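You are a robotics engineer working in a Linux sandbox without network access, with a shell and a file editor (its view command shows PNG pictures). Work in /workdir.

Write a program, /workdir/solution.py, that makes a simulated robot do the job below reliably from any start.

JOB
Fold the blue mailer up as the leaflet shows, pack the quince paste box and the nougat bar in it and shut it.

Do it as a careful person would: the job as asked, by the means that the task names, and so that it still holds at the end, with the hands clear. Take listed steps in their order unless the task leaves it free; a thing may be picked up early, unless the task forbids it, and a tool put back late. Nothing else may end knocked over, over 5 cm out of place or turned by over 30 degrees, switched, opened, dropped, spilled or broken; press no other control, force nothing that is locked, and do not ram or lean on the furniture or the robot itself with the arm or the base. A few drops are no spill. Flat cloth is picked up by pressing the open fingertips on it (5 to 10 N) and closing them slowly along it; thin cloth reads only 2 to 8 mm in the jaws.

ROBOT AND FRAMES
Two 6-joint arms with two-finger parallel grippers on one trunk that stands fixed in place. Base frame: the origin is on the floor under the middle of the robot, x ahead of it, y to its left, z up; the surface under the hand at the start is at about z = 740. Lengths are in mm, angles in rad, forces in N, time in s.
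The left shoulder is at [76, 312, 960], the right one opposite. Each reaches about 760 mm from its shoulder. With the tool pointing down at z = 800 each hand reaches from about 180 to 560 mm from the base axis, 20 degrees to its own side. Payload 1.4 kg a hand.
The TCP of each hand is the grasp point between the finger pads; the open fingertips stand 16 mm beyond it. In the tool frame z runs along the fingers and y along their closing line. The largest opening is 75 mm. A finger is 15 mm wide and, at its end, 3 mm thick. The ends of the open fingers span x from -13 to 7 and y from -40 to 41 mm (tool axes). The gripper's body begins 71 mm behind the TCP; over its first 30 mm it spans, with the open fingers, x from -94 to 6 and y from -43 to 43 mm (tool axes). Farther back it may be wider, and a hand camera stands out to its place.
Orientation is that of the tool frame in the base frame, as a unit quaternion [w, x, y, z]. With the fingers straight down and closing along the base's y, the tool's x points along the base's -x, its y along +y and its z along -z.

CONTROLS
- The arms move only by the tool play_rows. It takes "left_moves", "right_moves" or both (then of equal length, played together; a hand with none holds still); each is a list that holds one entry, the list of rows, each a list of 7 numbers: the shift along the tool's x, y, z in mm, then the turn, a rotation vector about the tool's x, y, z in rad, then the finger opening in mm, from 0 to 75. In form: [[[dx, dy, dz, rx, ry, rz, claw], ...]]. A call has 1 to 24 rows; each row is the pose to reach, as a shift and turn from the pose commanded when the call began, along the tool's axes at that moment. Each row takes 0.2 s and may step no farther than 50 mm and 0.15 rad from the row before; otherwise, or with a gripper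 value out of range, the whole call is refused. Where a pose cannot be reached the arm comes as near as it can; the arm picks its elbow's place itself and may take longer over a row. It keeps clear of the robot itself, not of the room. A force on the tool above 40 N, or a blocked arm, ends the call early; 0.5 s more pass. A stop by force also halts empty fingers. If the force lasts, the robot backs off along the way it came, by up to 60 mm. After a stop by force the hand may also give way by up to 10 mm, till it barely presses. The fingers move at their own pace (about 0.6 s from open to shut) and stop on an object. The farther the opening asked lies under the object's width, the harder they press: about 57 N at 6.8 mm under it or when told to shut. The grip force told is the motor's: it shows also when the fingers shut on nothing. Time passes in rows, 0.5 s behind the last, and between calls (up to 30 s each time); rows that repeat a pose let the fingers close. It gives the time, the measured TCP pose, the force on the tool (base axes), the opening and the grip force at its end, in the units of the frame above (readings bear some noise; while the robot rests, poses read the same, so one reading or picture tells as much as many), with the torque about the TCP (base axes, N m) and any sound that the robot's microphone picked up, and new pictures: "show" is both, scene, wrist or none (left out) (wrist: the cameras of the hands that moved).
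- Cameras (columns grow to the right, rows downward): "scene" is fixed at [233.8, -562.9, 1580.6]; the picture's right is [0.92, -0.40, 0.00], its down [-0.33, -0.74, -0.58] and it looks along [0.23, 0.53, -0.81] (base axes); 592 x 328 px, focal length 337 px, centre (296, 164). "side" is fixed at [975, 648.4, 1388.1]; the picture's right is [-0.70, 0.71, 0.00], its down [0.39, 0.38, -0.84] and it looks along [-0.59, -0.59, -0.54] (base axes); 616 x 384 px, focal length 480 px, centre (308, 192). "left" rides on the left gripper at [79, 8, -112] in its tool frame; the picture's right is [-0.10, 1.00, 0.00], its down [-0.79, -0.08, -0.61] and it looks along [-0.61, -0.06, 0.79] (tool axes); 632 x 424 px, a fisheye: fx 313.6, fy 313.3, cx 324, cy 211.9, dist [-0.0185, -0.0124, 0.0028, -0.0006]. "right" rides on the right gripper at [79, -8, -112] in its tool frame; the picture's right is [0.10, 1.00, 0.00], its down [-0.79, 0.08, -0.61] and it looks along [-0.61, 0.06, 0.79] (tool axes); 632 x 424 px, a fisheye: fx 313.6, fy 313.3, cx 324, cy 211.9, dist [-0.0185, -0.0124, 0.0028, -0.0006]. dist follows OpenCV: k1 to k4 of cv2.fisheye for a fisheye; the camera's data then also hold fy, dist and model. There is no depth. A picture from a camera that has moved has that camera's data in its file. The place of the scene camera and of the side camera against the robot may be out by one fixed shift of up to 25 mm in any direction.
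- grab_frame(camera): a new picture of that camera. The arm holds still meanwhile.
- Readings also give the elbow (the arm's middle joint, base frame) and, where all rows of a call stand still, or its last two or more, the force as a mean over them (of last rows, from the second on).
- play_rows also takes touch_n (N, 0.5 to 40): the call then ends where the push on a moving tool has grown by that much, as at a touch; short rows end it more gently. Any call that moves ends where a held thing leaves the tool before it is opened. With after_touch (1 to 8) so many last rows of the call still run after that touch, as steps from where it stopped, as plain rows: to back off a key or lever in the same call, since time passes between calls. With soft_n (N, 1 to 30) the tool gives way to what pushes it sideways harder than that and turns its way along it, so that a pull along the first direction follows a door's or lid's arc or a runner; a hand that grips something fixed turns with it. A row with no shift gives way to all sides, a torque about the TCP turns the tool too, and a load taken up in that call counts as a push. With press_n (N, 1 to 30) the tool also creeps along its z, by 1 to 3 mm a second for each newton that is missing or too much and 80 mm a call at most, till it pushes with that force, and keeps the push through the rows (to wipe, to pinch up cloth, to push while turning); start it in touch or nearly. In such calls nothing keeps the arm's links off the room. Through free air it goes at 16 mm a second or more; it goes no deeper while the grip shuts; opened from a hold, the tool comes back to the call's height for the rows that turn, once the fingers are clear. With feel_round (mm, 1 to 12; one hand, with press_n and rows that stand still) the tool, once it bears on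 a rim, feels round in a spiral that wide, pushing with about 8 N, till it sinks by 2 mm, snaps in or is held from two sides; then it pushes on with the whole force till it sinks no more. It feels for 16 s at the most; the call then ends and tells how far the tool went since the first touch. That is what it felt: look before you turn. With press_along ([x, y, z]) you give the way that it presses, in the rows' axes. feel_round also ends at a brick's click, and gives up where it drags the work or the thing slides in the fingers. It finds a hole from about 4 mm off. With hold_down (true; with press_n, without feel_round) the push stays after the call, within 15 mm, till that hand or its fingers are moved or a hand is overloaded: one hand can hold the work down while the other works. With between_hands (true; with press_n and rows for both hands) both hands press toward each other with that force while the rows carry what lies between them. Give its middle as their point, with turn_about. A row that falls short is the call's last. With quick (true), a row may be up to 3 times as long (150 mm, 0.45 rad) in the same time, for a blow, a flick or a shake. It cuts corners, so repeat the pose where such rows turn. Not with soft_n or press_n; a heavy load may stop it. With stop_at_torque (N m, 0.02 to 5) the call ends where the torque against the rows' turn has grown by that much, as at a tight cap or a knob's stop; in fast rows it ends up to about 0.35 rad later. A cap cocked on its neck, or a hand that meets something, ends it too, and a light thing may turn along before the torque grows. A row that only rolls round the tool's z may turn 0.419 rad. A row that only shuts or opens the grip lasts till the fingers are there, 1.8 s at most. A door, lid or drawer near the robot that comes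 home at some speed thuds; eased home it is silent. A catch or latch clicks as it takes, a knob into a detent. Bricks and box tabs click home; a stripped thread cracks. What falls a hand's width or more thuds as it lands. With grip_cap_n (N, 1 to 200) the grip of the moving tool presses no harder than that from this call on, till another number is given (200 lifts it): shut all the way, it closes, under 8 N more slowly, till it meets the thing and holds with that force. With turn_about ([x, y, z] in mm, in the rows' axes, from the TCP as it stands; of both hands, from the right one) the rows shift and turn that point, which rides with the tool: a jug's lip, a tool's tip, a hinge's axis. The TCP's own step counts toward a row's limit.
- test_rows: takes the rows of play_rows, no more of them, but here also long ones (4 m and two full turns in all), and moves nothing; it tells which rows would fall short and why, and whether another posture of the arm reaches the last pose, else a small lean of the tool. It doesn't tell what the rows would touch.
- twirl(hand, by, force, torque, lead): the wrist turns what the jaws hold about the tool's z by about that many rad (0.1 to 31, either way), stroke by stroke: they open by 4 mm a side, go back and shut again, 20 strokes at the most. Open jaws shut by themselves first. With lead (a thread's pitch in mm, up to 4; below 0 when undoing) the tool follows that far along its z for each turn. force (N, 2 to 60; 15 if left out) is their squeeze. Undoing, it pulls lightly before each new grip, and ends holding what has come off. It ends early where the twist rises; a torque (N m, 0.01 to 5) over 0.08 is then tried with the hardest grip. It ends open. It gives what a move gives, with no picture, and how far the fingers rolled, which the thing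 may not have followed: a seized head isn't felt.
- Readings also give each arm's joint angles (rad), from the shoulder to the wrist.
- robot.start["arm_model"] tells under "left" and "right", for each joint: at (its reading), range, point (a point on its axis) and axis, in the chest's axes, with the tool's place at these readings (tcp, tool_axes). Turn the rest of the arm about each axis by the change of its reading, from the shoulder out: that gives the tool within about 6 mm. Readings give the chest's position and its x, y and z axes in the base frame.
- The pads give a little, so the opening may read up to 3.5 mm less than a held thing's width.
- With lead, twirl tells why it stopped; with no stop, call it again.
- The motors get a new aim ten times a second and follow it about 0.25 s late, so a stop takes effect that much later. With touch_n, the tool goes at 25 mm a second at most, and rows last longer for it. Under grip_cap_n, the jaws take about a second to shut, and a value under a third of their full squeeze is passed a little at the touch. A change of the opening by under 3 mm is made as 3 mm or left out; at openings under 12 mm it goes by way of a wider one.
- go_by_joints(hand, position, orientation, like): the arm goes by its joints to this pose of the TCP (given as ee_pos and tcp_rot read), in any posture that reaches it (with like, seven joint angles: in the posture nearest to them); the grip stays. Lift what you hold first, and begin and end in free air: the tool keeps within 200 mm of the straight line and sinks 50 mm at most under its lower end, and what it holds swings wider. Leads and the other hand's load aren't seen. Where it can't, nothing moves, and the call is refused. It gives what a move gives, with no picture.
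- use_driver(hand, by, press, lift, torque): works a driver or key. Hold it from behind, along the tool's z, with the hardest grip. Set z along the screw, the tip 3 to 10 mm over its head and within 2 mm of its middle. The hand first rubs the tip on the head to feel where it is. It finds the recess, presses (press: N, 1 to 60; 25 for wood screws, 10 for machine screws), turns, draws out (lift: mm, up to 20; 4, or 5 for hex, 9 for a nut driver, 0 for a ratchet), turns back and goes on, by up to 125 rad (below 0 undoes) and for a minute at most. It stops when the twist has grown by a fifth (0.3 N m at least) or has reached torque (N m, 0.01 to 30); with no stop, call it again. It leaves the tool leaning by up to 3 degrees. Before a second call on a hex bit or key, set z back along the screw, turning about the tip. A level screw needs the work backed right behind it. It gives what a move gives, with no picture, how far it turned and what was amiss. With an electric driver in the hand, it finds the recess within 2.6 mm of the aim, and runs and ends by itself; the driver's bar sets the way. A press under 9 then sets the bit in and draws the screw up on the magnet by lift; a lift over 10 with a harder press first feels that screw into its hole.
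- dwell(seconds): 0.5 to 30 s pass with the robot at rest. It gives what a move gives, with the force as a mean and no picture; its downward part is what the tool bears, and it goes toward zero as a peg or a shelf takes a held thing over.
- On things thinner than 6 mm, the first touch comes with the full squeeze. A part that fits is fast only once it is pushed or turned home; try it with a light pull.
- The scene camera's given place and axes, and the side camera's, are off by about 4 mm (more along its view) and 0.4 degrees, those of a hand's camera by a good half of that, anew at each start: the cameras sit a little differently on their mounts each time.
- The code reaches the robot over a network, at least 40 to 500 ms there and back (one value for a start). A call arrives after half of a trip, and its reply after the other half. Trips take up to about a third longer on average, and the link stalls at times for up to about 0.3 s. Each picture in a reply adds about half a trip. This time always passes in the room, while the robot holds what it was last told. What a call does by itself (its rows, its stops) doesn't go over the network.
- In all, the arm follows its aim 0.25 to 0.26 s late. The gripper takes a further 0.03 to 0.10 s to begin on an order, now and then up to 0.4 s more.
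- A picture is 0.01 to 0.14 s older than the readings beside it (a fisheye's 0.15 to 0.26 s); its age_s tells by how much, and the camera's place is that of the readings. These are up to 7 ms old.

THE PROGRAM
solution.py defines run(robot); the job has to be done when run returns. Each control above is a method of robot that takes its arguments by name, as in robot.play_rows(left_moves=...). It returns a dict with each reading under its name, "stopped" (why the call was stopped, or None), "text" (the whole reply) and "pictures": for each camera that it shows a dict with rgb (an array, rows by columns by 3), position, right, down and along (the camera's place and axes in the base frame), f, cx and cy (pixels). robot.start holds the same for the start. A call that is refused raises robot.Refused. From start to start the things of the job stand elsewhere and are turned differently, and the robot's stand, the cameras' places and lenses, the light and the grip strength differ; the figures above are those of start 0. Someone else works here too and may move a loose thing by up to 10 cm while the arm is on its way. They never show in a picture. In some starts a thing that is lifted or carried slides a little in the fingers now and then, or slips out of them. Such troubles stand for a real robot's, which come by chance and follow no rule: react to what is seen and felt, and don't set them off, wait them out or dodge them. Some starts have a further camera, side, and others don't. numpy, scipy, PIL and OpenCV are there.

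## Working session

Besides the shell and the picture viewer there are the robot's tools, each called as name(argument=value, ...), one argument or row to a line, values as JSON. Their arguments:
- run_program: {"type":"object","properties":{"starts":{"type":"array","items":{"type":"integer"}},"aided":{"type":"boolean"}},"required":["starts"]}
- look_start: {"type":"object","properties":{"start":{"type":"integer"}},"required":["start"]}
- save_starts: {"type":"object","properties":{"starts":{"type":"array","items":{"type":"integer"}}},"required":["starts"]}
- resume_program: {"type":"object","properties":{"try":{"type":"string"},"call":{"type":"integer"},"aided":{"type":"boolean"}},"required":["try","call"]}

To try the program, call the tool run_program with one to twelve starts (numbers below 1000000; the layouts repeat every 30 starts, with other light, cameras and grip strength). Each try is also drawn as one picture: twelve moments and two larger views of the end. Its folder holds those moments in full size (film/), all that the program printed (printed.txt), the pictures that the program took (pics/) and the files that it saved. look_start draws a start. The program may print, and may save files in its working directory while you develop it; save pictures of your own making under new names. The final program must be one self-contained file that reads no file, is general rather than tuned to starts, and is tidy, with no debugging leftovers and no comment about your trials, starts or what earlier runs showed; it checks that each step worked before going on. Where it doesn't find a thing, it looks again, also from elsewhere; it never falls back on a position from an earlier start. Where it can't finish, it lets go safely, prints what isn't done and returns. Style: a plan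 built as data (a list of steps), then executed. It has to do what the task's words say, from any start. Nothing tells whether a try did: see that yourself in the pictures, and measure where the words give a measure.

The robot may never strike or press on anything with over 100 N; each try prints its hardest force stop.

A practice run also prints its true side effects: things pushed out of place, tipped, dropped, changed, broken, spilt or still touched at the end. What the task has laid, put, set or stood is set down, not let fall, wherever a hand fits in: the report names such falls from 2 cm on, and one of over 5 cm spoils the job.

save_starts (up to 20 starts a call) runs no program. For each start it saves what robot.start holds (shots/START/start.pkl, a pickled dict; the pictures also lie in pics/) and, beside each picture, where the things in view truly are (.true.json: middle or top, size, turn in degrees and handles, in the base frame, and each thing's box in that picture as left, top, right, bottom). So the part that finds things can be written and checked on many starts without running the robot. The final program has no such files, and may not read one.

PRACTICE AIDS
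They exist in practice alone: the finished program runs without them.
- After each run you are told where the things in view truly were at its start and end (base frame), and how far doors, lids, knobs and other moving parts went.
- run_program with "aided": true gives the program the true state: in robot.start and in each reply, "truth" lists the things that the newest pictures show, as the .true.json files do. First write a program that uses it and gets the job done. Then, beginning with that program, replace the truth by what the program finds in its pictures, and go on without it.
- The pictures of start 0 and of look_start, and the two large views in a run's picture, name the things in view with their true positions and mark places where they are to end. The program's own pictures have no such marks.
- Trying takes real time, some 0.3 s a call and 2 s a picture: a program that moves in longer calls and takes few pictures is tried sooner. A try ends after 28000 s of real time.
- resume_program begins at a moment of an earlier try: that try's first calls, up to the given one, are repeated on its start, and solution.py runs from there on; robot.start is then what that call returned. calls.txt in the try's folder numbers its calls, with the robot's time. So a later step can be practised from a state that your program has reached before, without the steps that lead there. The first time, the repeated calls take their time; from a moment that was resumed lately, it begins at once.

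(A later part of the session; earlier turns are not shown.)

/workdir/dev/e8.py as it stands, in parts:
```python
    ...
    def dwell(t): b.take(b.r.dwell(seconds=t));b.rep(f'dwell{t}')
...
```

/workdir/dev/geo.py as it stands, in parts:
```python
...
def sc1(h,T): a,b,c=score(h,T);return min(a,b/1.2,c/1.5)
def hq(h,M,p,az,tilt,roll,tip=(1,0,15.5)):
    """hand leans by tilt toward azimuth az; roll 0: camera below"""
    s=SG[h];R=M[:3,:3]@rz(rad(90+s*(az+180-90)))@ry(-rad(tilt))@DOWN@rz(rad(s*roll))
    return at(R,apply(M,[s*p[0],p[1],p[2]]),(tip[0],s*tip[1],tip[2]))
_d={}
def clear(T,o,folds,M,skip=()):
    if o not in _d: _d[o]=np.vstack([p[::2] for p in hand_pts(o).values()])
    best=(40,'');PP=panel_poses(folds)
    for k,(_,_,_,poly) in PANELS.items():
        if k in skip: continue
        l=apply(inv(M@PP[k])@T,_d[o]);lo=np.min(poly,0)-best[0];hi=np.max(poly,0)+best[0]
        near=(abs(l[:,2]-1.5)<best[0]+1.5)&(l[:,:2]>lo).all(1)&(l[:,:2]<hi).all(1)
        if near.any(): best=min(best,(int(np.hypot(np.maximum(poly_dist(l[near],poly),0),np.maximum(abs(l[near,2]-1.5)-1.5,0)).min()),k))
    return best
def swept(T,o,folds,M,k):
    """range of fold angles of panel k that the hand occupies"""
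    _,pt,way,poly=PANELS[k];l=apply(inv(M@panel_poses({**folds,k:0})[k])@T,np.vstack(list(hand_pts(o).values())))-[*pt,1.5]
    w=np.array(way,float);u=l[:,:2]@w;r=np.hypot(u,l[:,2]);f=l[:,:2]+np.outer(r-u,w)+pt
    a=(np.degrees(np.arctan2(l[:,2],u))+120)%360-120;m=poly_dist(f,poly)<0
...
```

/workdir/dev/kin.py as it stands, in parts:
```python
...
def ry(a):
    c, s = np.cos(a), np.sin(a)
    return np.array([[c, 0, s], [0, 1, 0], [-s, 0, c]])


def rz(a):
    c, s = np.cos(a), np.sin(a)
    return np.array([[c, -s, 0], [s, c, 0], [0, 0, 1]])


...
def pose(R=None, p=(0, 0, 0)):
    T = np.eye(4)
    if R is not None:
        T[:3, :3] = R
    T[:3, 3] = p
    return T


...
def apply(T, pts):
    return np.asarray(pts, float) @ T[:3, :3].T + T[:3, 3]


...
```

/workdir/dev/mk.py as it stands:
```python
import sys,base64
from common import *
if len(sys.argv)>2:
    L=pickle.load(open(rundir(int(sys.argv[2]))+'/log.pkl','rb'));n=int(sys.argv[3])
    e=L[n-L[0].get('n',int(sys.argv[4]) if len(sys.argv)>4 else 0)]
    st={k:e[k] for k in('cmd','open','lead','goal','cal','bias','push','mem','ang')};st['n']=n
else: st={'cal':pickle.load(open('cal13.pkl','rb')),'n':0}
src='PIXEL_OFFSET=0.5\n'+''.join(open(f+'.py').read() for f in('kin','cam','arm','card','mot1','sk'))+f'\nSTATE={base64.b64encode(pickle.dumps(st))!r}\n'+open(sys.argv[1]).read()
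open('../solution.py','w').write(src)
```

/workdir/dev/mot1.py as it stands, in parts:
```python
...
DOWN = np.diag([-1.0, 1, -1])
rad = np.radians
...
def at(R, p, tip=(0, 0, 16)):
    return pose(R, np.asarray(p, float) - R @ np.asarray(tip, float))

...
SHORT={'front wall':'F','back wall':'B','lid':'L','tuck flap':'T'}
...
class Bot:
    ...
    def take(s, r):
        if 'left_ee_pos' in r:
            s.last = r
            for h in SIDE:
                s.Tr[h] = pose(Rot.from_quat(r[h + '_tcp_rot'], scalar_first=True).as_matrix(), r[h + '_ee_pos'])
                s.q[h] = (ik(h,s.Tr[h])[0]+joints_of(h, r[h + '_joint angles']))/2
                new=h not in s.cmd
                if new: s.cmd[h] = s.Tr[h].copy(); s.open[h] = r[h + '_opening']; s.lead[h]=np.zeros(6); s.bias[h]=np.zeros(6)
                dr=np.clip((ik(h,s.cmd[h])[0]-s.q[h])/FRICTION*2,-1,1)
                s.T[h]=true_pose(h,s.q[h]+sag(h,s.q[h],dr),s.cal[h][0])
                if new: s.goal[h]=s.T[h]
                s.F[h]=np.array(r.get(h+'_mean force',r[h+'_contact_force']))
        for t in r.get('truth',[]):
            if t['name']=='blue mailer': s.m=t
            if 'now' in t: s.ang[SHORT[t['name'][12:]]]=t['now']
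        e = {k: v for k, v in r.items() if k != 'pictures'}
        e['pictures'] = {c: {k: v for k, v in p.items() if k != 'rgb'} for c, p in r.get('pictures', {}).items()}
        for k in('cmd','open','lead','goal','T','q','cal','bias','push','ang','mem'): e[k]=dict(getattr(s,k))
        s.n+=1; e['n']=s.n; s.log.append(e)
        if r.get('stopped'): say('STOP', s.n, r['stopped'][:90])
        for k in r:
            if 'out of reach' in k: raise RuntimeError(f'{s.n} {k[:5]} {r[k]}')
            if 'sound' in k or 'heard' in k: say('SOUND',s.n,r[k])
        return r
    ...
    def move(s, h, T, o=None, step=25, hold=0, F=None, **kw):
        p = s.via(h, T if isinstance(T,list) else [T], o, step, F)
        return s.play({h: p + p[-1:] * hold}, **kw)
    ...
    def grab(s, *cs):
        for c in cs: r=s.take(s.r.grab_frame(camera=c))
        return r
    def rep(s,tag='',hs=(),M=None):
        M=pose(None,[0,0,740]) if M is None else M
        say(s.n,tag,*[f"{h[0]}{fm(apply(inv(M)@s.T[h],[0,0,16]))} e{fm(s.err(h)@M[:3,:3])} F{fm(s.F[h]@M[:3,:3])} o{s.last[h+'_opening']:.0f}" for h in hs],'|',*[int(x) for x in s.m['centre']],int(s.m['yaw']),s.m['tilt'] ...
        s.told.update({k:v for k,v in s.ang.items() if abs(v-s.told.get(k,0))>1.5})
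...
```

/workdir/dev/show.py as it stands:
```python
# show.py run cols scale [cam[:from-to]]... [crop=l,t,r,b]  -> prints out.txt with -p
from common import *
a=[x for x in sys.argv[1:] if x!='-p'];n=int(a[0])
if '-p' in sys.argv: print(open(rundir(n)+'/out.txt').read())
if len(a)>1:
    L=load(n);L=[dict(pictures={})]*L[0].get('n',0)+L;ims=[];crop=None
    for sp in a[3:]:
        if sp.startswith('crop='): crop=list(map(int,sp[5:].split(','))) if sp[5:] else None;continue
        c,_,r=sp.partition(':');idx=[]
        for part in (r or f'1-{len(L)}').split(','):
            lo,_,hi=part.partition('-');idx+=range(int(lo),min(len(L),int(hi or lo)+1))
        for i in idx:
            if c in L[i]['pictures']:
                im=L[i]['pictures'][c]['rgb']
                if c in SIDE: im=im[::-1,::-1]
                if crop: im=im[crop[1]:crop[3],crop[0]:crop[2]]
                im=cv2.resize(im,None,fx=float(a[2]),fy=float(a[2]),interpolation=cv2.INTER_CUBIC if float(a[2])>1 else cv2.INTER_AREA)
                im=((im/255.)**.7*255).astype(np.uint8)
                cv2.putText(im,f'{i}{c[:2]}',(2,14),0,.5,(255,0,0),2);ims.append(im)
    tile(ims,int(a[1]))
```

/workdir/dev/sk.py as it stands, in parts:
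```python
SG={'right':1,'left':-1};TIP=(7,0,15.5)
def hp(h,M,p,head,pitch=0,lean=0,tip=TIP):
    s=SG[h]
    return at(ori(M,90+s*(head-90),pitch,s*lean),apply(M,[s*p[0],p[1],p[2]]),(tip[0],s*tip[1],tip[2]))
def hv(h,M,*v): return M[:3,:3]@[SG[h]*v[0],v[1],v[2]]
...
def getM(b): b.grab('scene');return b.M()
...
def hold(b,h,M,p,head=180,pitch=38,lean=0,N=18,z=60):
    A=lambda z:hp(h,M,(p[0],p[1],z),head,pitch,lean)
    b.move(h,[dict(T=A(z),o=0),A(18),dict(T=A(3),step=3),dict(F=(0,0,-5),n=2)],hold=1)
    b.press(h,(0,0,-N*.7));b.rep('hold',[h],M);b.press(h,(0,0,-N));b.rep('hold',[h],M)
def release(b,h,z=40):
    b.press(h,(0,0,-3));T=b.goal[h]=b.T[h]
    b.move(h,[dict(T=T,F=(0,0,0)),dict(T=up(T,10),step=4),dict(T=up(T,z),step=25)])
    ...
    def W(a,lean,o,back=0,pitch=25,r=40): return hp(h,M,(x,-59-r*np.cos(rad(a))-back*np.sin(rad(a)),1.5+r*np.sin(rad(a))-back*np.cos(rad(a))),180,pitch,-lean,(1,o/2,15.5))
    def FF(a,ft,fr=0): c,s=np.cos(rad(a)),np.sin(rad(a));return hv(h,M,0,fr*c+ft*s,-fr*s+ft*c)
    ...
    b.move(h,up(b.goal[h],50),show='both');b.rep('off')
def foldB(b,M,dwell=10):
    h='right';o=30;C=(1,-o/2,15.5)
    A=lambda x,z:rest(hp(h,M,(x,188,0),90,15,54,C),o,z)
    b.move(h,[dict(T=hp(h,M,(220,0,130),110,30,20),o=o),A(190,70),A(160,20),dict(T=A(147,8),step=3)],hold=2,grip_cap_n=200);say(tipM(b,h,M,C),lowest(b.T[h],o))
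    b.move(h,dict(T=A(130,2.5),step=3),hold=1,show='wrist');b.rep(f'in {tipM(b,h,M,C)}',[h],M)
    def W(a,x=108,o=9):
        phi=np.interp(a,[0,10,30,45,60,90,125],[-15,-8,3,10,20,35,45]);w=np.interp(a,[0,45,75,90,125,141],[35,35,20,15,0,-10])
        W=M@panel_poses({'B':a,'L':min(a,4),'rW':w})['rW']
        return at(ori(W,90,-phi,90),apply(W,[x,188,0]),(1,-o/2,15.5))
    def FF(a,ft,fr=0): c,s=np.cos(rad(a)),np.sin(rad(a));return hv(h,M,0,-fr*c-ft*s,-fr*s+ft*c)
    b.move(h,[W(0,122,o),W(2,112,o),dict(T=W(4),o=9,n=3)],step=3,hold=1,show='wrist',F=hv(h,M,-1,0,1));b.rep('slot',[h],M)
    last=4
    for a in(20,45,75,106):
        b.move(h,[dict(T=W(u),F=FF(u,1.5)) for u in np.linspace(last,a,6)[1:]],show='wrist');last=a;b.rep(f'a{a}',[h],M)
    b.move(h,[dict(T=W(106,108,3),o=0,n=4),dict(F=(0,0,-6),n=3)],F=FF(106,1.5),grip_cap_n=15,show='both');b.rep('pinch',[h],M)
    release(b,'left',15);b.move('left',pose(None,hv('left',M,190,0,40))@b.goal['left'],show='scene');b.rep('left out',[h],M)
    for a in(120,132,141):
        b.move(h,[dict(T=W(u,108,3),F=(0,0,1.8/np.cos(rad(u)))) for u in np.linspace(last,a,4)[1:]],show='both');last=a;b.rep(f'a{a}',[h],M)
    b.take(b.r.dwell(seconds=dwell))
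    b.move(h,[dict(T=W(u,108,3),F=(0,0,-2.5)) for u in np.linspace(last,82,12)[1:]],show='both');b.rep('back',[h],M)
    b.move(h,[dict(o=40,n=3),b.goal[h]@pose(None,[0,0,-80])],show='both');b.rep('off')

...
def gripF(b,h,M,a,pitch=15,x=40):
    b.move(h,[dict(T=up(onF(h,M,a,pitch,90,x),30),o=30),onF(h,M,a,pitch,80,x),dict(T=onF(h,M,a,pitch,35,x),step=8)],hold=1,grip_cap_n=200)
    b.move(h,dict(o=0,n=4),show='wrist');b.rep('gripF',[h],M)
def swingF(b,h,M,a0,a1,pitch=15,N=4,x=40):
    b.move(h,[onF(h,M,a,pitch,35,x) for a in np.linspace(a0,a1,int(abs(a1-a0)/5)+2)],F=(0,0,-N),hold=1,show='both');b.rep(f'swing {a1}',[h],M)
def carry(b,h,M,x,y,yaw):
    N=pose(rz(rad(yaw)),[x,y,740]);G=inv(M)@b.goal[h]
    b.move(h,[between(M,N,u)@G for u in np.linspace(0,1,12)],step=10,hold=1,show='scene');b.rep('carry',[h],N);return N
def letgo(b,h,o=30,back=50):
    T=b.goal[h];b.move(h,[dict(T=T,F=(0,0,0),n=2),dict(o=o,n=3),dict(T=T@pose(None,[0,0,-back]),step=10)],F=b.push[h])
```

```bash
cd /workdir/dev && python3 - <<'E'
s=open('mot1.py').read()
s=s.replace("        e = {k: v for k, v in r.items() if k != 'pictures'}","""        ax={SHORT[t['name'][12:]]:np.array(t['axis']) for t in r.get('truth',[]) if 'now' in t}
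        for k,kids,sg in(('B',('rbe','lbe'),1),('F',('rfe','lfe'),-1),('L',('rW','lW'),1)):
            for c in kids:
                if k not in ax and c in ax:
                    a=rz(-rad(s.m['yaw']))@ax[c]*(-1 if c[0]=='r' else 1)*sg
                    s.ang[k]=(np.degrees(np.arctan2(a[2],a[1]*sg))+90)%360-90-(s.ang.get('B',0) if k=='L' else 0)
        e = {k: v for k, v in r.items() if k != 'pictures'}""")
open('mot1.py','w').write(s)
s=open('sk.py').read()
i=s.index("    last=4\n    for a in(20,45,75,106)");j=s.index("def onF")
s=s[:i]+'''    b.move(h,[dict(T=W(u),F=FF(u,1.8)) for u in np.linspace(4,88,18)[1:]],show='wrist');b.rep('up',[h],M)
    b.move(h,[dict(T=W(88,78),step=6),dict(T=W(88,78,3),o=0,n=4),dict(F=FF(88,1.8)+(0,0,-8),n=3)],F=FF(88,1.8),grip_cap_n=30,show='both');b.rep('pinch',[h],M)
    release(b,'left',75);b.move('left',pose(None,hv('left',M,190,0,20))@b.goal['left'],show='scene');b.rep('left out',[h],M);last=88
    for a in(110,125,top):
        b.move(h,[dict(T=W(u,78,3),F=hv(h,M,0,-np.interp(u,[88,110],[1.8,0]),-np.interp(u,[88,110,125],[8,6,3]))) for u in np.linspace(last,a,5)[1:]],show='both');last=a;b.rep(f'a{a}',[h],M)
    b.take(b.r.dwell(seconds=dwell))
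    b.move(h,[dict(T=W(u,78,3),F=(0,0,-2.5)) for u in np.linspace(last,88,12)[1:]],show='both');b.rep('back',[h],M)
    b.move(h,[dict(o=40,n=3),b.goal[h]@pose(None,[0,0,-100])],show='both');b.rep('off')

'''+s[j:]
s=s.replace("def foldB(b,M,dwell=10):","def foldB(b,M,dwell=10,top=142):").replace("w=np.interp(a,[0,45,75,90,125,141],[35,35,20,15,0,-10])","w=np.interp(a,[0,45,85],[35,35,0])")
s+='''
def hq(h,M,p,az,tilt,roll,tip=(1,0,15.5)):
    s=SG[h];R=M[:3,:3]@rz(rad(90+s*(az+180-90)))@ry(-rad(tilt))@DOWN@rz(rad(s*roll))
    return at(R,apply(M,[s*p[0],p[1],p[2]]),(tip[0],s*tip[1],tip[2]))
def ears(b,h,M,dwell=5):
    arc=lambda a,s,o,z=34:hq(h,M,(95+36*np.cos(rad(a)),s*(62-36*np.sin(rad(a))),z),*o)
    o0=(-25,54,-58);o1=(-50,42,-45)
    b.move(h,[dict(T=hq(h,M,(200,100,70),*o0),o=0),hq(h,M,(175,112,34),*o0),dict(T=hq(h,M,(137,108,34),*o0),step=10)],show='wrist');b.rep('behind',[h],M)
    b.move(h,[hq(h,M,(134,78,34),*o0),arc(20,1,(-38,48,-58))],step=8,show='wrist');b.rep('a20',[h],M)
    b.move(h,[arc(55,1,(-40,45,-54)),arc(90,1,(-42,42,-50)),arc(115,1,o1),arc(142,1,o1)],step=8,hold=1,show='both');b.rep('be',[h],M)
    b.take(b.r.dwell(seconds=dwell))
    b.move(h,[arc(100,1,o1),arc(55,1,(-40,45,-54)),hq(h,M,(150,0,85),-20,40,-20)],step=12,show='both');b.rep('off')
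    o=(5,33,0)
    b.move(h,[arc(-32,-1,o,85),dict(T=arc(-32,-1,o),step=12)],show='wrist');b.rep('behind',[h],M)
    b.move(h,[arc(a,-1,o) for a in np.linspace(-15,137,7)],step=8,hold=1,show='both');b.rep('fe',[h],M)
    b.take(b.r.dwell(seconds=dwell))
    b.move(h,[arc(100,-1,o),arc(55,-1,o),hq(h,M,(160,-20,85),*o)],step=12,show='both');b.rep('off')
'''
open('sk.py','w').write(s)
E
cat > e13.py <<'E'
def exp(b):
    h='left';letgo(b,h);M=getM(b)
    hold(b,h,M,(40,0),pitch=25,lean=-3,N=20,z=90)
    foldB(b,M,30)
    M=getM(b);gripF(b,h,M,b.ang['F'],25);swingF(b,h,M,b.ang['F'],90,25,N=2);M=carry(b,h,M,420,10,-91);letgo(b,h)
    M=getM(b);hold(b,h,M,(60,0),pitch=33,N=18,z=90)
    ears(b,'right',getM(b))
E
python3 mk.py e13.py 24 86
```

```text
(no output)
```

resume_program(
  try="024_start13",
  call=86,
  aided=true,
)

```text
start 13: the program ran to its end; ended at 379 s after 41 calls; force stops 0; side effects: pk box is still touched; picture: runs/026_start13/film.png
truly, at the start (base frame, mm): blue mailer middle [440.0, -37.0, 741.0], turned -93.0 degrees; quince paste box middle [431.0, 290.0, 749.0], turned 40.0 degrees; blue mailer inside top [444.0, -37.0, 743.0], turned -93.0 degrees; nougat bar middle [467.0, -312.0, 748.0], turned 39.0 degrees; blue mailer left front ear middle [357.0, 89.0, 741.0], turned to -0.0 degrees (shut 90.0, open 0.0); blue mailer left wall top middle [449.0, 128.0, 741.0], turned to 0.0 degrees (shut 90.0, open 0.0); blue mailer left outer wall middle [447.0, 93.0, 741.0], turned to -0.0 degrees (shut 90.0, open 0.0); blue mailer left inner wall middle [451.0, 162.0, 741.0], turned to 0.0 degrees (shut 90.0, open 0.0); blue mailer front wall middle [350.0, -32.0, 741.0], turned to 0.0 degrees (shut 90.0, open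 0.0); blue mailer left back ear middle [535.0, 79.0, 741.0], turned to 0.0 degrees (shut 90.0, open 0.0); blue mailer right front ear middle [344.0, -153.0, 741.0], turned to -0.0 degrees (shut 90.0, open 0.0); blue mailer back wall middle [530.0, -42.0, 741.0], turned to -0.0 degrees (shut 90.0, open 0.0); blue mailer right outer wall middle [433.0, -167.0, 741.0], turned to -0.0 degrees (shut 90.0, open 0.0); blue mailer left lid wing middle [626.0, 63.0, 741.0], turned to 0.0 degrees (shut 90.0, open 0.0); blue mailer right inner wall middle [429.0, -236.0, 741.0], turned to 0.0 degrees (shut 90.0, open 0.0); blue mailer right wall top middle [431.0, -201.0, 741.0], turned to 0.0 degrees (shut 90.0, open 0.0)
truly, at the end (base frame, mm): blue mailer middle [424.0, 9.0, 741.0], turned -88.0 degrees; quince paste box middle [445.0, 323.0, 749.0], turned 38.0 degrees; blue mailer inside top [428.0, 9.0, 743.0], turned -88.0 degrees; nougat bar middle [467.0, -312.0, 748.0], turned 39.0 degrees; blue mailer left outer wall middle [420.0, 139.0, 742.0], turned to 0.3 degrees (shut 90.0, open 0.0); blue mailer left front ear middle [357.0, 128.0, 771.0], turned to -1.8 degrees (shut 90.0, open 0.0); blue mailer right front ear middle [366.0, -114.0, 771.0], turned to 0.1 degrees (shut 90.0, open 0.0); blue mailer front wall middle [361.0, 7.0, 772.0], turned to 82.6 degrees (shut 90.0, open 0.0); blue mailer left wall top middle [419.0, 174.0, 742.0], turned to 1.1 degrees (shut 90.0, open 0.0); blue mailer right inner wall middle [431.0, -188.0, 752.0], turned to 18.4 degrees (shut 90.0, open 0.0); blue mailer left back ear middle [505.0, 133.0, 758.0], turned to 0.9 degrees (shut 90.0, open 0.0); blue mailer right wall top middle [430.0, -156.0, 742.0], turned to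 1.1 degrees (shut 90.0, open 0.0); blue mailer back wall middle [510.0, 12.0, 759.0], turned to 32.5 degrees (shut 90.0, open 0.0); blue mailer right outer wall middle [429.0, -121.0, 742.0], turned to 0.0 degrees (shut 90.0, open 0.0); blue mailer left inner wall middle [418.0, 206.0, 754.0], turned to 20.8 degrees (shut 90.0, open 0.0); blue mailer left lid wing middle [541.0, 123.0, 833.0], turned to 1.3 degrees (shut 90.0, open 0.0)
truly, parts that move: blue mailer left front ear turns from 90 (shut) to 0 (open) degrees: -0 at the start, -2.1 to -0 on the way, -1.8 at the end; blue mailer left wall top turns from 90 (shut) to 0 (open) degrees: 0 at the start, 0 to 4.6 on the way, 1.1 at the end; blue mailer left outer wall turns from 90 (shut) to 0 (open) degrees: -0 at the start, -0 to 2.4 on the way, 0.3 at the end; blue mailer left inner wall turns from 90 (shut) to 0 (open) degrees: 0 at the start, 0 to 25.4 on the way, 20.8 at the end; blue mailer front wall turns from 90 (shut) to 0 (open) degrees: 0 at the start, 0 to 108.7 on the way, 82.6 at the end; blue mailer left back ear turns from 90 (shut) to 0 (open) degrees: 0 at the start, -0.5 to 1.3 on the way, 0.9 at the end; blue mailer right front ear turns from 90 (shut) to 0 (open) degrees: -0 at the start, -2.2 to 9.1 on the way, 0.1 at the end; blue mailer back wall turns from 90 (shut) to 0 (open) degrees: -0 at the start, -0 to 77.7 on the way, 32.5 at the end
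```

```bash
cd /workdir/dev && python3 show.py -1 4 0.6 right:108-140 -p
```

```text
90 hold l(-35,-3,4) e(0,-1,-1) F(0,-1,13) o0 | 407 41 741 -100 0 lfe-2 lT4 lO2 lI25 F83 rfe-2 rI18 rW10
91 hold l(-37,-4,3) e(-2,-1,-1) F(0,0,21) o0 | 407 41 741 -100 0
[147.6 186.7  16.1] 12.706298207521286
94 in [132.6 186.7   9.6] r(124,188,22) e(3,-1,4) F(2,-2,1) o30 | 407 41 741 -100 0 rW14
95 slot r(107,185,30) e(5,-2,0) F(0,3,-3) o10 | 407 42 741 -100 0 B4 L2 rW31
97 up r(118,60,126) e(11,4,-4) F(2,6,0) o10 | 405 42 741 -100 0 B78 L6 rW22 T-2
98 pinch r(113,78,119) e(36,19,-12) F(9,4,9) o2 | 409 47 741 -98 0 B65 L26 rW11 T-5
101 left out r(93,59,114) e(16,0,-16) F(2,1,7) o2 | 398 88 745 -107 2 lT2 lI22 B58 rO2 L32 rW-3 T-1
102 a110 r(85,0,112) e(8,-11,-9) F(0,0,5) o2 | 338 83 741 -92 0 lI21 B65 rO0 L46 rW8
103 a125 r(75,-26,102) e(-2,-7,-3) F(1,1,4) o2 | 333 98 741 -95 0 lI23 B63 L66 rW5
104 a142 r(75,-44,84) e(-2,2,7) F(0,2,4) o2 | 328 102 742 -96 0 B60 L88
106 back r(88,59,116) e(11,0,-15) F(0,-2,0) o2 | 361 88 772 -92 11 lO1 lI21 B43 rO2 L50 rW9
107 off | 351 85 741 -91 0 B36
110 gripF l(-41,-66,33) e(-2,-2,-3) F(0,0,1) o2 | 348 84 742 -91 0 rO0
111 swing 90 l(-41,-59,33) e(-2,0,-4) F(0,-2,1) o2 | 351 85 741 -90 0 F90
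112 carry l(-41,-60,35) e(-2,-1,-1) F(-1,-1,0) o2 | 419 9 743 -91 1 B32
116 hold l(-57,-2,5) e(0,-1,0) F(1,0,9) o0 | 419 9 741 -91 0 F83
117 hold l(-57,-3,4) e(0,-1,-1) F(-1,0,19) o0 | 419 9 741 -91 0
119 behind r(136,103,35) e(0,-5,1) F(-1,0,1) o0 | 419 9 741 -91 0
120 a20 r(123,42,34) e(-5,-8,-1) F(0,1,-1) o0 | 419 9 741 -91 0
121 be r(64,38,36) e(-1,-2,2) F(1,-2,1) o0 | 419 9 741 -91 0
123 off | 419 9 741 -91 0
124 behind r(125,-89,30) e(0,-8,-4) F(0,0,1) o0 | 419 9 741 -91 0
125 fe r(81,-55,28) e(13,-17,-6) F(1,0,1) o0 | 419 10 742 -91 0 F109 rfe9 rO-2
127 off | 424 9 741 -88 0 F83 rfe0 L48
```

```bash
cd /workdir/dev && python3 show.py -1 3 0.7 right:97-98,124-127 scene:98
```

```text
(no output)
```

View /workdir/dev/m.png

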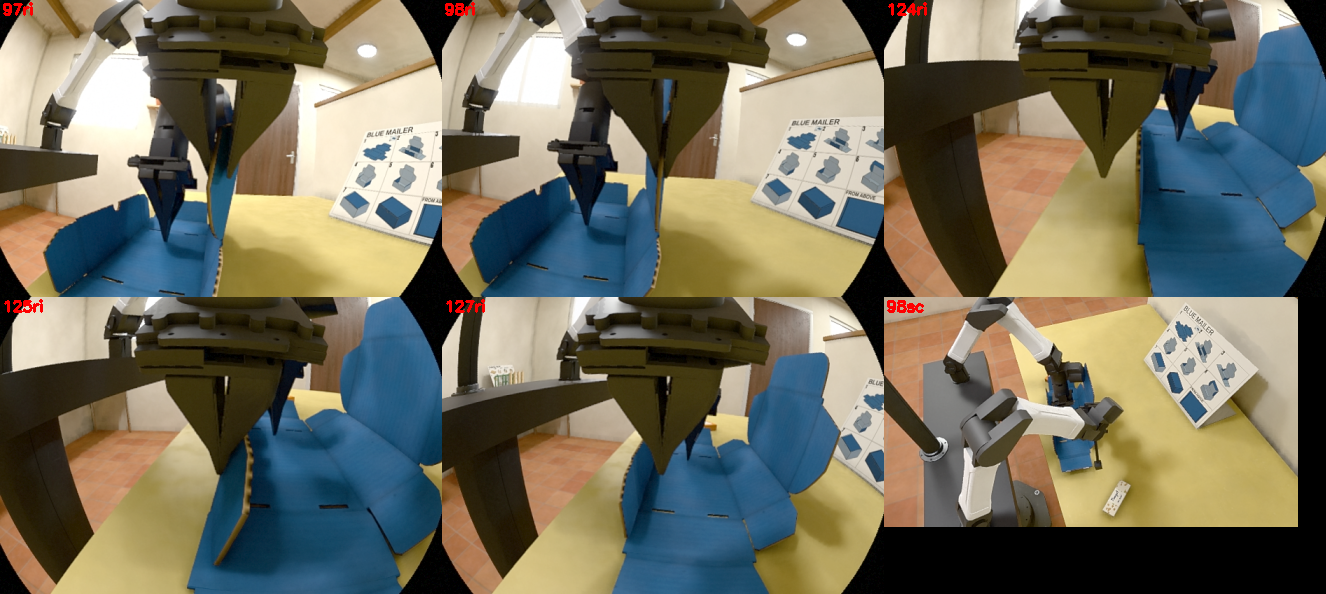

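```bash
cd /workdir/dev
python3 - <<'E'
s=open('sk.py').read()
s=s.replace("w=np.interp(a,[0,45,85],[35,35,0])","w=np.interp(a,[0,45,100,125,141],[35,35,22,5,-5])")
s=s.replace("np.linspace(4,88,18)","np.linspace(4,102,20)")
s=s.replace("b.move(h,[dict(T=W(88,78),step=6),dict(T=W(88,78,3),o=0,n=4),dict(F=FF(88,1.8)+(0,0,-8),n=3)],F=FF(88,1.8),grip_cap_n=30,show='both')","b.move(h,[dict(T=W(102,108,3),o=0,n=4),dict(F=FF(102,1.5)+(0,0,-6),n=3)],F=FF(102,1.8),grip_cap_n=20,show='both')")
s=s.replace("release(b,'left',75);b.move('left',pose(None,hv('left',M,190,0,20))@b.goal['left'],show='scene');b.rep('left out',[h],M);last=88","release(b,'left',15);b.move('left',pose(None,hv('left',M,150,0,70))@b.goal['left'],show='scene');b.rep('left out',[h],M);last=102")
s=s.replace("for a in(110,125,top)","for a in(115,130,top)").replace("W(u,78,3)","W(u,108,3)").replace("-np.interp(u,[88,110],[1.8,0]),-np.interp(u,[88,110,125],[8,6,3])","-np.interp(u,[102,115],[1.5,0]),-np.interp(u,[102,110,125],[6,6,3.5])")
s=s.replace("""    b.move(h,[arc(-32,-1,o,85),dict(T=arc(-32,-1,o),step=12)],show='wrist');b.rep('behind',[h],M)
    b.move(h,[arc(a,-1,o) for a in np.linspace(-15,137,7)],step=8,hold=1,show='both');b.rep('fe',[h],M)""","""    b.move(h,[hq(h,M,(145,-85,85),*o),dict(T=hq(h,M,(145,-85,34),*o),step=12)],show='wrist');b.rep('behind',[h],M)
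    for x,y,a in[(143,-45,20),(128,-22,50),(95,-18,90),(68,-36,135)]:
        b.move(h,hq(h,M,(x,y,34),*o),F=hv(h,M,-np.sin(rad(a)),np.cos(rad(a)),0),step=8,hold=1,show='both');b.rep('fe',[h],M)""")
s=s.replace("""    b.move(h,[hq(h,M,(134,78,34),*o0),arc(20,1,(-38,48,-58))],step=8,show='wrist');b.rep('a20',[h],M)
    b.move(h,[arc(55,1,(-40,45,-54)),arc(90,1,(-42,42,-50)),arc(115,1,o1),arc(142,1,o1)],step=8,hold=1,show='both');b.rep('be',[h],M)""","""    for x,y,a,o in[(136,78,30,o0),(134,48,45,(-38,48,-58)),(120,28,65,(-40,45,-54)),(95,22,100,(-42,42,-50)),(67,39,140,o1)]:
        b.move(h,hq(h,M,(x,y,34),*o),F=hv(h,M,-np.sin(rad(a)),-np.cos(rad(a)),0),step=8,hold=1,show='both');b.rep('be',[h],M)""")
open('sk.py','w').write(s)
E
sed -i 's/hold(b,h,M,(40,0),pitch=25,lean=-3,N=20,z=90)/hold(b,h,M,(65,-13),pitch=35,lean=0,N=22,z=90)/' e13.py
python3 mk.py e13.py 24 86
```

```text
(no output)
```

resume_program(
  try="024_start13",
  call=86,
  aided=true,
)

```text
start 13: the program ran to its end; ended at 381 s after 46 calls; force stops 0; side effects: pk box is still touched; picture: runs/027_start13/film.png
truly, at the start (base frame, mm): blue mailer middle [440.0, -37.0, 741.0], turned -93.0 degrees; quince paste box middle [431.0, 290.0, 749.0], turned 40.0 degrees; blue mailer inside top [444.0, -37.0, 743.0], turned -93.0 degrees; nougat bar middle [467.0, -312.0, 748.0], turned 39.0 degrees; blue mailer left front ear middle [357.0, 89.0, 741.0], turned to -0.0 degrees (shut 90.0, open 0.0); blue mailer left wall top middle [449.0, 128.0, 741.0], turned to 0.0 degrees (shut 90.0, open 0.0); blue mailer left outer wall middle [447.0, 93.0, 741.0], turned to -0.0 degrees (shut 90.0, open 0.0); blue mailer left inner wall middle [451.0, 162.0, 741.0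], turned to 0.0 degrees (shut 90.0, open 0.0); blue mailer front wall middle [350.0, -32.0, 741.0], turned to 0.0 degrees (shut 90.0, open 0.0); blue mailer left back ear middle [535.0, 79.0, 741.0], turned to 0.0 degrees (shut 90.0, open 0.0); blue mailer right front ear middle [344.0, -153.0, 741.0], turned to -0.0 degrees (shut 90.0, open 0.0); blue mailer back wall middle [530.0, -42.0, 741.0], turned to -0.0 degrees (shut 90.0, open 0.0); blue mailer right outer wall middle [433.0, -167.0, 741.0], turned to -0.0 degrees (shut 90.0, open 0.0); blue mailer left lid wing middle [626.0, 63.0, 741.0], turned to 0.0 degrees (shut 90.0, open 0.0); blue mailer right inner wall middle [429.0, -236.0, 741.0], turned to 0.0 degrees (shut 90.0, open 0.0); blue mailer right wall top middle [431.0, -201.0, 741.0], turned to 0.0 degrees (shut 90.0, open 0.0)
truly, at the end (base frame, mm): blue mailer middle [422.0, 12.0, 741.0], turned -88.0 degrees; quince paste box middle [436.0, 299.0, 749.0], turned 42.0 degrees; blue mailer inside top [426.0, 12.0, 743.0], turned -88.0 degrees; nougat bar middle [467.0, -312.0, 748.0], turned 39.0 degrees; blue mailer left outer wall middle [419.0, 142.0, 742.0], turned to 0.5 degrees (shut 90.0, open 0.0); blue mailer left front ear middle [355.0, 132.0, 771.0], turned to -1.7 degrees (shut 90.0, open 0.0); blue mailer right front ear middle [364.0, -110.0, 772.0], turned to 2.6 degrees (shut 90.0, open 0.0); blue mailer front wall middle [359.0, 11.0, 772.0], turned to 82.6 degrees (shut 90.0, open 0.0); blue mailer left back ear middle [490.0, 136.0, 769.0], turned to -1.4 degrees (shut 90.0, open 0.0); blue mailer back wall middle [493.0, 14.0, 771.0], turned to 67.6 degrees (shut 90.0, open 0.0); blue mailer left wall top middle [418.0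, 177.0, 742.0], turned to 0.7 degrees (shut 90.0, open 0.0); blue mailer right inner wall middle [428.0, -185.0, 752.0], turned to 18.4 degrees (shut 90.0, open 0.0); blue mailer right wall top middle [427.0, -152.0, 742.0], turned to 1.2 degrees (shut 90.0, open 0.0); blue mailer right outer wall middle [426.0, -118.0, 742.0], turned to 0.0 degrees (shut 90.0, open 0.0); blue mailer right back ear middle [471.0, -85.0, 779.0], turned to 82.2 degrees (shut 90.0, open 0.0); blue mailer left inner wall middle [417.0, 209.0, 754.0], turned to 20.3 degrees (shut 90.0, open 0.0)
truly, parts that move: blue mailer left front ear turns from 90 (shut) to 0 (open) degrees: -0 at the start, -2.1 to -0 on the way, -1.7 at the end; blue mailer left wall top turns from 90 (shut) to 0 (open) degrees: 0 at the start, 0 to 5.5 on the way, 0.7 at the end; blue mailer left outer wall turns from 90 (shut) to 0 (open) degrees: -0 at the start, -0 to 2.4 on the way, 0.5 at the end; blue mailer left inner wall turns from 90 (shut) to 0 (open) degrees: 0 at the start, 0 to 27.8 on the way, 20.3 at the end; blue mailer front wall turns from 90 (shut) to 0 (open) degrees: 0 at the start, 0 to 105.5 on the way, 82.6 at the end; blue mailer left back ear turns from 90 (shut) to 0 (open) degrees: 0 at the start, -1.4 to 1.3 on the way, -1.4 at the end; blue mailer right front ear turns from 90 (shut) to 0 (open) degrees: -0 at the start, -2.2 to 15.3 on the way, 2.6 at the end; blue mailer back wall turns from 90 (shut) to 0 (open) degrees: -0 at the start, -0 to 95.8 on the way, 67.6 at the end
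```

```bash
cd /workdir/dev && python3 show.py -1 4 0.6 right:108-140 -p
```

```text
90 hold l(-62,-16,5) e(-1,0,-1) F(-1,0,16) o0 | 407 41 741 -100 0 lfe-2 lT4 lO2 lI25 F83 rfe-2 rI18 rW10
91 hold l(-62,-16,4) e(0,-1,-1) F(0,-1,22) o0 | 407 41 741 -100 0
[147.4 188.1  17.6] 14.112678441528487
94 in [132.7 186.8   9.5] r(124,188,22) e(3,-1,4) F(1,-3,1) o30 | 407 41 741 -100 0 rW14
95 slot r(107,185,29) e(5,-2,0) F(-1,2,-2) o8 | 407 41 741 -99 0 B5 L2 rW31
96 up r(113,13,119) e(8,-5,-5) F(3,1,2) o8 | 400 43 741 -104 0 B91 L10
97 pinch r(114,12,118) e(8,-9,-7) F(1,0,5) o2 | 401 44 741 -103 0 B96 rW18
100 left out r(114,12,117) e(9,-9,-8) F(4,-2,6) o2 | 403 45 742 -104 0
101 a115 r(113,-10,109) e(7,-7,-5) F(1,0,4) o2 | 403 45 741 -104 0 lI28 B111 L6 rW9
102 a130 r(107,-36,91) e(0,-8,-6) F(0,-1,5) o2 | 405 49 742 -104 0 B131 L3 rW0
103 a142 r(107,-48,78) e(0,-3,-1) F(-1,1,5) o2 | 405 49 743 -104 1 lI24 B138 L9 rbe-3 rW-5
105 back r(114,51,124) e(8,0,-7) F(1,-2,3) o2 | 445 54 755 -110 6 lT1 lI21 B94 rO2 rT2 L2 rbe-0 rW15
106 off | 438 51 741 -113 0 lO0 B81 rW5
109 gripF l(-37,-64,34) e(1,0,-2) F(0,0,1) o2 | 437 52 742 -113 0
110 swing 90 l(-36,-57,34) e(2,2,-3) F(0,-1,1) o2 | 441 50 742 -113 0 F89 B79
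111 carry l(-39,-62,35) e(0,-3,-2) F(1,2,0) o2 | 416 12 742 -92 0 F91 B77 rO0
115 hold l(-57,-3,5) e(-2,0,-1) F(0,0,12) o0 | 416 12 741 -92 0 F83
116 hold l(-58,-3,4) e(-2,-1,-1) F(-1,0,18) o0 | 416 12 741 -92 0
118 behind r(136,102,34) e(0,-6,0) F(0,0,1) o0 | 416 12 741 -92 0
119 be r(137,76,37) e(2,-2,3) F(0,2,0) o0 | 416 12 741 -92 0 B81 L-1 rbe20
120 be r(130,49,42) e(-3,1,8) F(0,2,0) o0 | 416 12 741 -92 0 rbe50
121 be r(116,32,44) e(-3,4,10) F(1,2,0) o0 | 416 12 741 -92 0 rbe73
122 be r(92,21,37) e(-2,-1,3) F(1,-2,1) o0 | 416 12 741 -92 0 B76 rbe102
123 be r(61,39,39) e(-5,0,5) F(2,-1,1) o0 | 416 12 741 -92 0 B68 rbe142
125 off | 416 12 741 -92 0 rbe82
126 behind r(146,-92,30) e(3,-6,-4) F(0,-1,0) o0 | 416 12 741 -92 0
127 fe r(141,-48,33) e(-1,-3,-1) F(0,-3,0) o0 | 416 12 741 -92 0 F97 rfe12
128 fe r(134,-45,29) e(7,-23,-5) F(3,-5,1) o0 | 416 12 742 -91 0 F103 rfe15 rO-2
129 fe r(107,-48,26) e(13,-29,-8) F(5,-5,1) o0 | 418 13 742 -90 0 F106 rfe14
130 fe r(75,-55,29) e(8,-19,-5) F(1,0,0) o0 | 419 13 742 -90 0
132 off | 422 12 741 -88 0 F83 rfe3 rO0
```

```bash
cd /workdir/dev
python3 - <<'E'
s=open('sk.py').read()
i=s.index("    o=(5,33,0)")
s=s[:i]+'''def earF(b,h,M,dwell=5):
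    o=(-30,45,0)
    b.move(h,[dict(T=hq(h,M,(165,-40,90),*o),o=0),hq(h,M,(142,-85,80),*o),dict(T=hq(h,M,(142,-85,25),*o),step=12)],show='wrist');b.rep('behind',[h],M)
    for x,y,a,az in[(141,-45,20,-30),(130,-28,50,-15),(100,-33,90,0),(74,-35,130,5)]:
        b.move(h,hq(h,M,(x,y,28),az,43,0),F=hv(h,M,-np.sin(rad(a)),max(0,np.cos(rad(a))),0),step=8,hold=1,show='both');b.rep('fe',[h],M)
    b.take(b.r.dwell(seconds=dwell))
    b.move(h,[hq(h,M,(125,-30,30),5,43,0),hq(h,M,(170,-20,85),5,43,0)],step=12,show='both');b.rep('off')
def wall(b,h,M,y=-12):
    def P(x,z,lean,o=0,pitch=28): return dict(T=hp(h,M,(x,y,z),90,pitch,lean,(4,-o/2-1.5,15.5)),o=o)
    def A(psi,lean,r=108): return dict(P(98.3+r*np.cos(rad(psi)),1.5+r*np.sin(rad(psi)),lean,0,np.interp(psi,[0,60],[15,28])),F=hv(h,M,-np.sin(rad(psi)),0,np.cos(rad(psi)))*.7)
    def C(t,lean,o,r=45): return dict(P(94-r*np.sin(rad(t)),66+r*np.cos(rad(t)),lean,o),F=hv(h,M,-np.cos(rad(t)),0,-np.sin(rad(t)))*1.5*[t<100,t<100,1])
    b.move(h,[P(245,70,54,0,15),P(240,25,54,0,15),dict(P(232,10,54,0,15),step=4)],hold=1,grip_cap_n=200)
    b.move(h,P(208,6,54,0,15),step=4,hold=1,show='wrist');b.rep('under',[h],M)
    for psi,l in((20,52),(45,42),(70,30),(95,20)):
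        b.move(h,[A(psi-12,l+3),A(psi,l)],step=8,show='both');b.rep(f'psi{psi}',[h],M)
    for t,l,o in((35,15,20),(50,15,52),(75,15,56),(95,15,58),(115,12,52),(135,8,42),(155,4,28),(168,0,17)):
        b.move(h,dict(C(t,l,o),n=3),step=5,hold=1,show='both');b.rep(f't{t}',[h],M)
    b.move(h,[dict(T=hp(h,M,(95,y,22),90,28,0,(4,0,15.5)),o=0,n=5)],grip_cap_n=20,hold=3,show='both');b.rep('click',[h],M)
    letgo(b,h,40,70);b.grab('scene',h);b.rep('off')
'''
open('sk.py','w').write(s)
E
cat > e14.py <<'E'
def exp(b):
    M=getM(b);earF(b,'right',M);wall(b,'right',getM(b))
E
python3 mk.py e14.py 27 125
```

```text
(no output)
```

resume_program(
  try="027_start13",
  call=125,
  aided=true,
)

```text
start 13: the program ran to its end; ended at 417 s after 26 calls; force stops 1, the hardest at 40 N; side effects: pk box right inner is still touched; picture: runs/028_start13/film.png
truly, at the start (base frame, mm): blue mailer middle [440.0, -37.0, 741.0], turned -93.0 degrees; quince paste box middle [431.0, 290.0, 749.0], turned 40.0 degrees; blue mailer inside top [444.0, -37.0, 743.0], turned -93.0 degrees; nougat bar middle [467.0, -312.0, 748.0], turned 39.0 degrees; blue mailer left front ear middle [357.0, 89.0, 741.0], turned to -0.0 degrees (shut 90.0, open 0.0); blue mailer left wall top middle [449.0, 128.0, 741.0], turned to 0.0 degrees (shut 90.0, open 0.0); blue mailer left outer wall middle [447.0, 93.0, 741.0], turned to -0.0 degrees (shut 90.0, open 0.0); blue mailer left inner wall middle [451.0, 162.0, 741.0], turned to 0.0 degrees (shut 90.0, open 0.0); blue mailer front wall middle [350.0, -32.0, 741.0], turned to 0.0 degrees (shut 90.0, open 0.0); blue mailer left back ear middle [535.0, 79.0, 741.0], turned to 0.0 degrees (shut 90.0, open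 0.0); blue mailer right front ear middle [344.0, -153.0, 741.0], turned to -0.0 degrees (shut 90.0, open 0.0); blue mailer back wall middle [530.0, -42.0, 741.0], turned to -0.0 degrees (shut 90.0, open 0.0); blue mailer right outer wall middle [433.0, -167.0, 741.0], turned to -0.0 degrees (shut 90.0, open 0.0); blue mailer left lid wing middle [626.0, 63.0, 741.0], turned to 0.0 degrees (shut 90.0, open 0.0); blue mailer right inner wall middle [429.0, -236.0, 741.0], turned to 0.0 degrees (shut 90.0, open 0.0); blue mailer right wall top middle [431.0, -201.0, 741.0], turned to 0.0 degrees (shut 90.0, open 0.0)
truly, at the end (base frame, mm): blue mailer middle [420.0, -11.0, 741.0], turned -89.0 degrees; quince paste box middle [436.0, 299.0, 749.0], turned 42.0 degrees; blue mailer inside top [424.0, -11.0, 743.0], turned -89.0 degrees; nougat bar middle [467.0, -312.0, 748.0], turned 39.0 degrees; blue mailer left outer wall middle [418.0, 119.0, 742.0], turned to 0.0 degrees (shut 90.0, open 0.0); blue mailer right inner wall middle [421.0, -81.0, 796.0], turned to 96.9 degrees (shut 90.0, open 0.0); blue mailer front wall middle [353.0, -12.0, 772.0], turned to 74.9 degrees (shut 90.0, open 0.0); blue mailer left front ear middle [350.0, 109.0, 770.0], turned to -1.7 degrees (shut 90.0, open 0.0); blue mailer right wall top middle [421.0, -109.0, 808.0], turned to 23.0 degrees (shut 90.0, open 0.0); blue mailer left wall top middle [417.0, 154.0, 742.0], turned to 0.5 degrees (shut 90.0, open 0.0); blue mailer right front ear middle [380.0, -107.0, 777.0], turned to 89.1 degrees (shut 90.0, open 0.0); blue mailer right outer wall middle [421.0, -110.0, 773.0], turned to 88.7 degrees (shut 90.0, open 0.0); blue mailer left back ear middle [489.0, 112.0, 769.0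], turned to -1.3 degrees (shut 90.0, open 0.0); blue mailer back wall middle [491.0, -10.0, 771.0], turned to 67.4 degrees (shut 90.0, open 0.0); blue mailer right back ear middle [468.0, -105.0, 779.0], turned to 89.0 degrees (shut 90.0, open 0.0); blue mailer left inner wall middle [416.0, 186.0, 752.0], turned to 20.1 degrees (shut 90.0, open 0.0)
truly, parts that move: blue mailer left front ear turns from 90 (shut) to 0 (open) degrees: -0 at the start, -2.1 to -0 on the way, -1.7 at the end; blue mailer left wall top turns from 90 (shut) to 0 (open) degrees: 0 at the start, 0 to 5.5 on the way, 0.5 at the end; blue mailer left outer wall turns from 90 (shut) to 0 (open) degrees: -0 at the start, -0 to 2.4 on the way, 0 at the end; blue mailer left inner wall turns from 90 (shut) to 0 (open) degrees: 0 at the start, 0 to 27.8 on the way, 20.1 at the end; blue mailer front wall turns from 90 (shut) to 0 (open) degrees: 0 at the start, 0 to 91.3 on the way, 74.9 at the end; blue mailer left back ear turns from 90 (shut) to 0 (open) degrees: 0 at the start, -1.4 to 1.3 on the way, -1.3 at the end; blue mailer right front ear turns from 90 (shut) to 0 (open) degrees: -0 at the start, -2.2 to 132 on the way, 89.1 at the end; blue mailer back wall turns from 90 (shut) to 0 (open) degrees: -0 at the start, -0 to 95.8 on the way, 67.4 at the end
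```

```bash
cd /workdir/dev && python3 show.py -1 4 0.6 right:137-160 -p
```

```text
127 behind r(143,-94,18) e(2,-10,-7) F(1,0,1) o0 | 416 12 741 -92 0 lfe-2 lI20 F83 rfe-2 B68 rI18 L-2 rbe82 rW5
128 fe r(137,-47,28) e(-3,-3,-1) F(0,-3,0) o0 | 416 12 741 -92 0 F91 rfe22
129 fe r(127,-25,29) e(-2,2,1) F(1,-3,1) o0 | 416 12 741 -92 0 rfe53
130 fe r(101,-33,28) e(2,0,-1) F(1,-1,1) o0 | 416 12 741 -92 0 F83 rfe90
131 fe r(72,-31,30) e(-1,4,2) F(1,-2,0) o0 | 416 12 741 -92 0 F75 rfe131
133 off | 416 12 741 -92 0 rfe77
137 under r(209,-13,6) e(1,-5,-1) F(1,0,0) o0 | 416 12 741 -92 0 rI20 rT2
138 psi20 r(198,-12,44) e(-1,-4,3) F(1,1,-2) o0 | 416 12 741 -92 0 rO12 rI28 rT5
139 psi45 r(175,-13,81) e(0,-5,1) F(1,1,-1) o0 | 416 12 741 -92 0 rO32 rI31 rT7
140 psi70 r(134,-12,108) e(0,-3,3) F(1,0,-1) o0 | 416 12 741 -92 0 rO57
141 psi95 r(85,-10,112) e(-3,-2,1) F(2,-2,0) o0 | 416 12 741 -92 0 rfe87 rO83 rbe86
142 t35 r(59,-11,104) e(1,-3,-3) F(2,-2,1) o20 | 416 12 741 -92 0 rfe102 rO93 rI41 rT12 rbe98
143 t50 r(42,-10,100) e(9,-2,-4) F(4,0,1) o52 | 416 12 741 -92 0 rfe107 rI38 rbe102
144 t75 r(32,-10,87) e(10,-2,0) F(4,-1,3) o56 | 416 12 741 -92 0 rfe111 rO95 rI47 rT26 rbe104
145 t95 r(30,-10,74) e(10,-1,2) F(2,-1,5) o59 | 416 12 741 -92 0 rI58 rT42 rbe107
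146 t115 r(20,-7,60) e(-7,1,6) F(1,-1,3) o52 | 416 12 741 -92 0 rfe105 rI79 rT32 rbe102
147 t135 r(26,-7,51) e(-14,1,12) F(1,-2,8) o42 | 416 12 741 -92 0 rfe94 rO91 rI94 rT26 rbe95
148 t155 r(33,-6,45) e(-27,2,18) F(-2,-3,8) o27 | 416 12 741 -92 0 rfe89 rO89 rI99 rT24 rbe89
149 t168 r(37,-4,42) e(-38,4,19) F(-4,-4,5) o17 | 416 12 741 -92 0 rI101
150 click r(43,-3,39) e(-52,5,16) F(-9,0,-1) o0 | 416 12 741 -92 0 rT22
STOP 151 stopped in row 3 (left hand): the force on the tool passed its limit at 40 N (the readings
right_elbow: [187.0, -204.0, 11 [354, 471, 467, 436, 323, 308]
```

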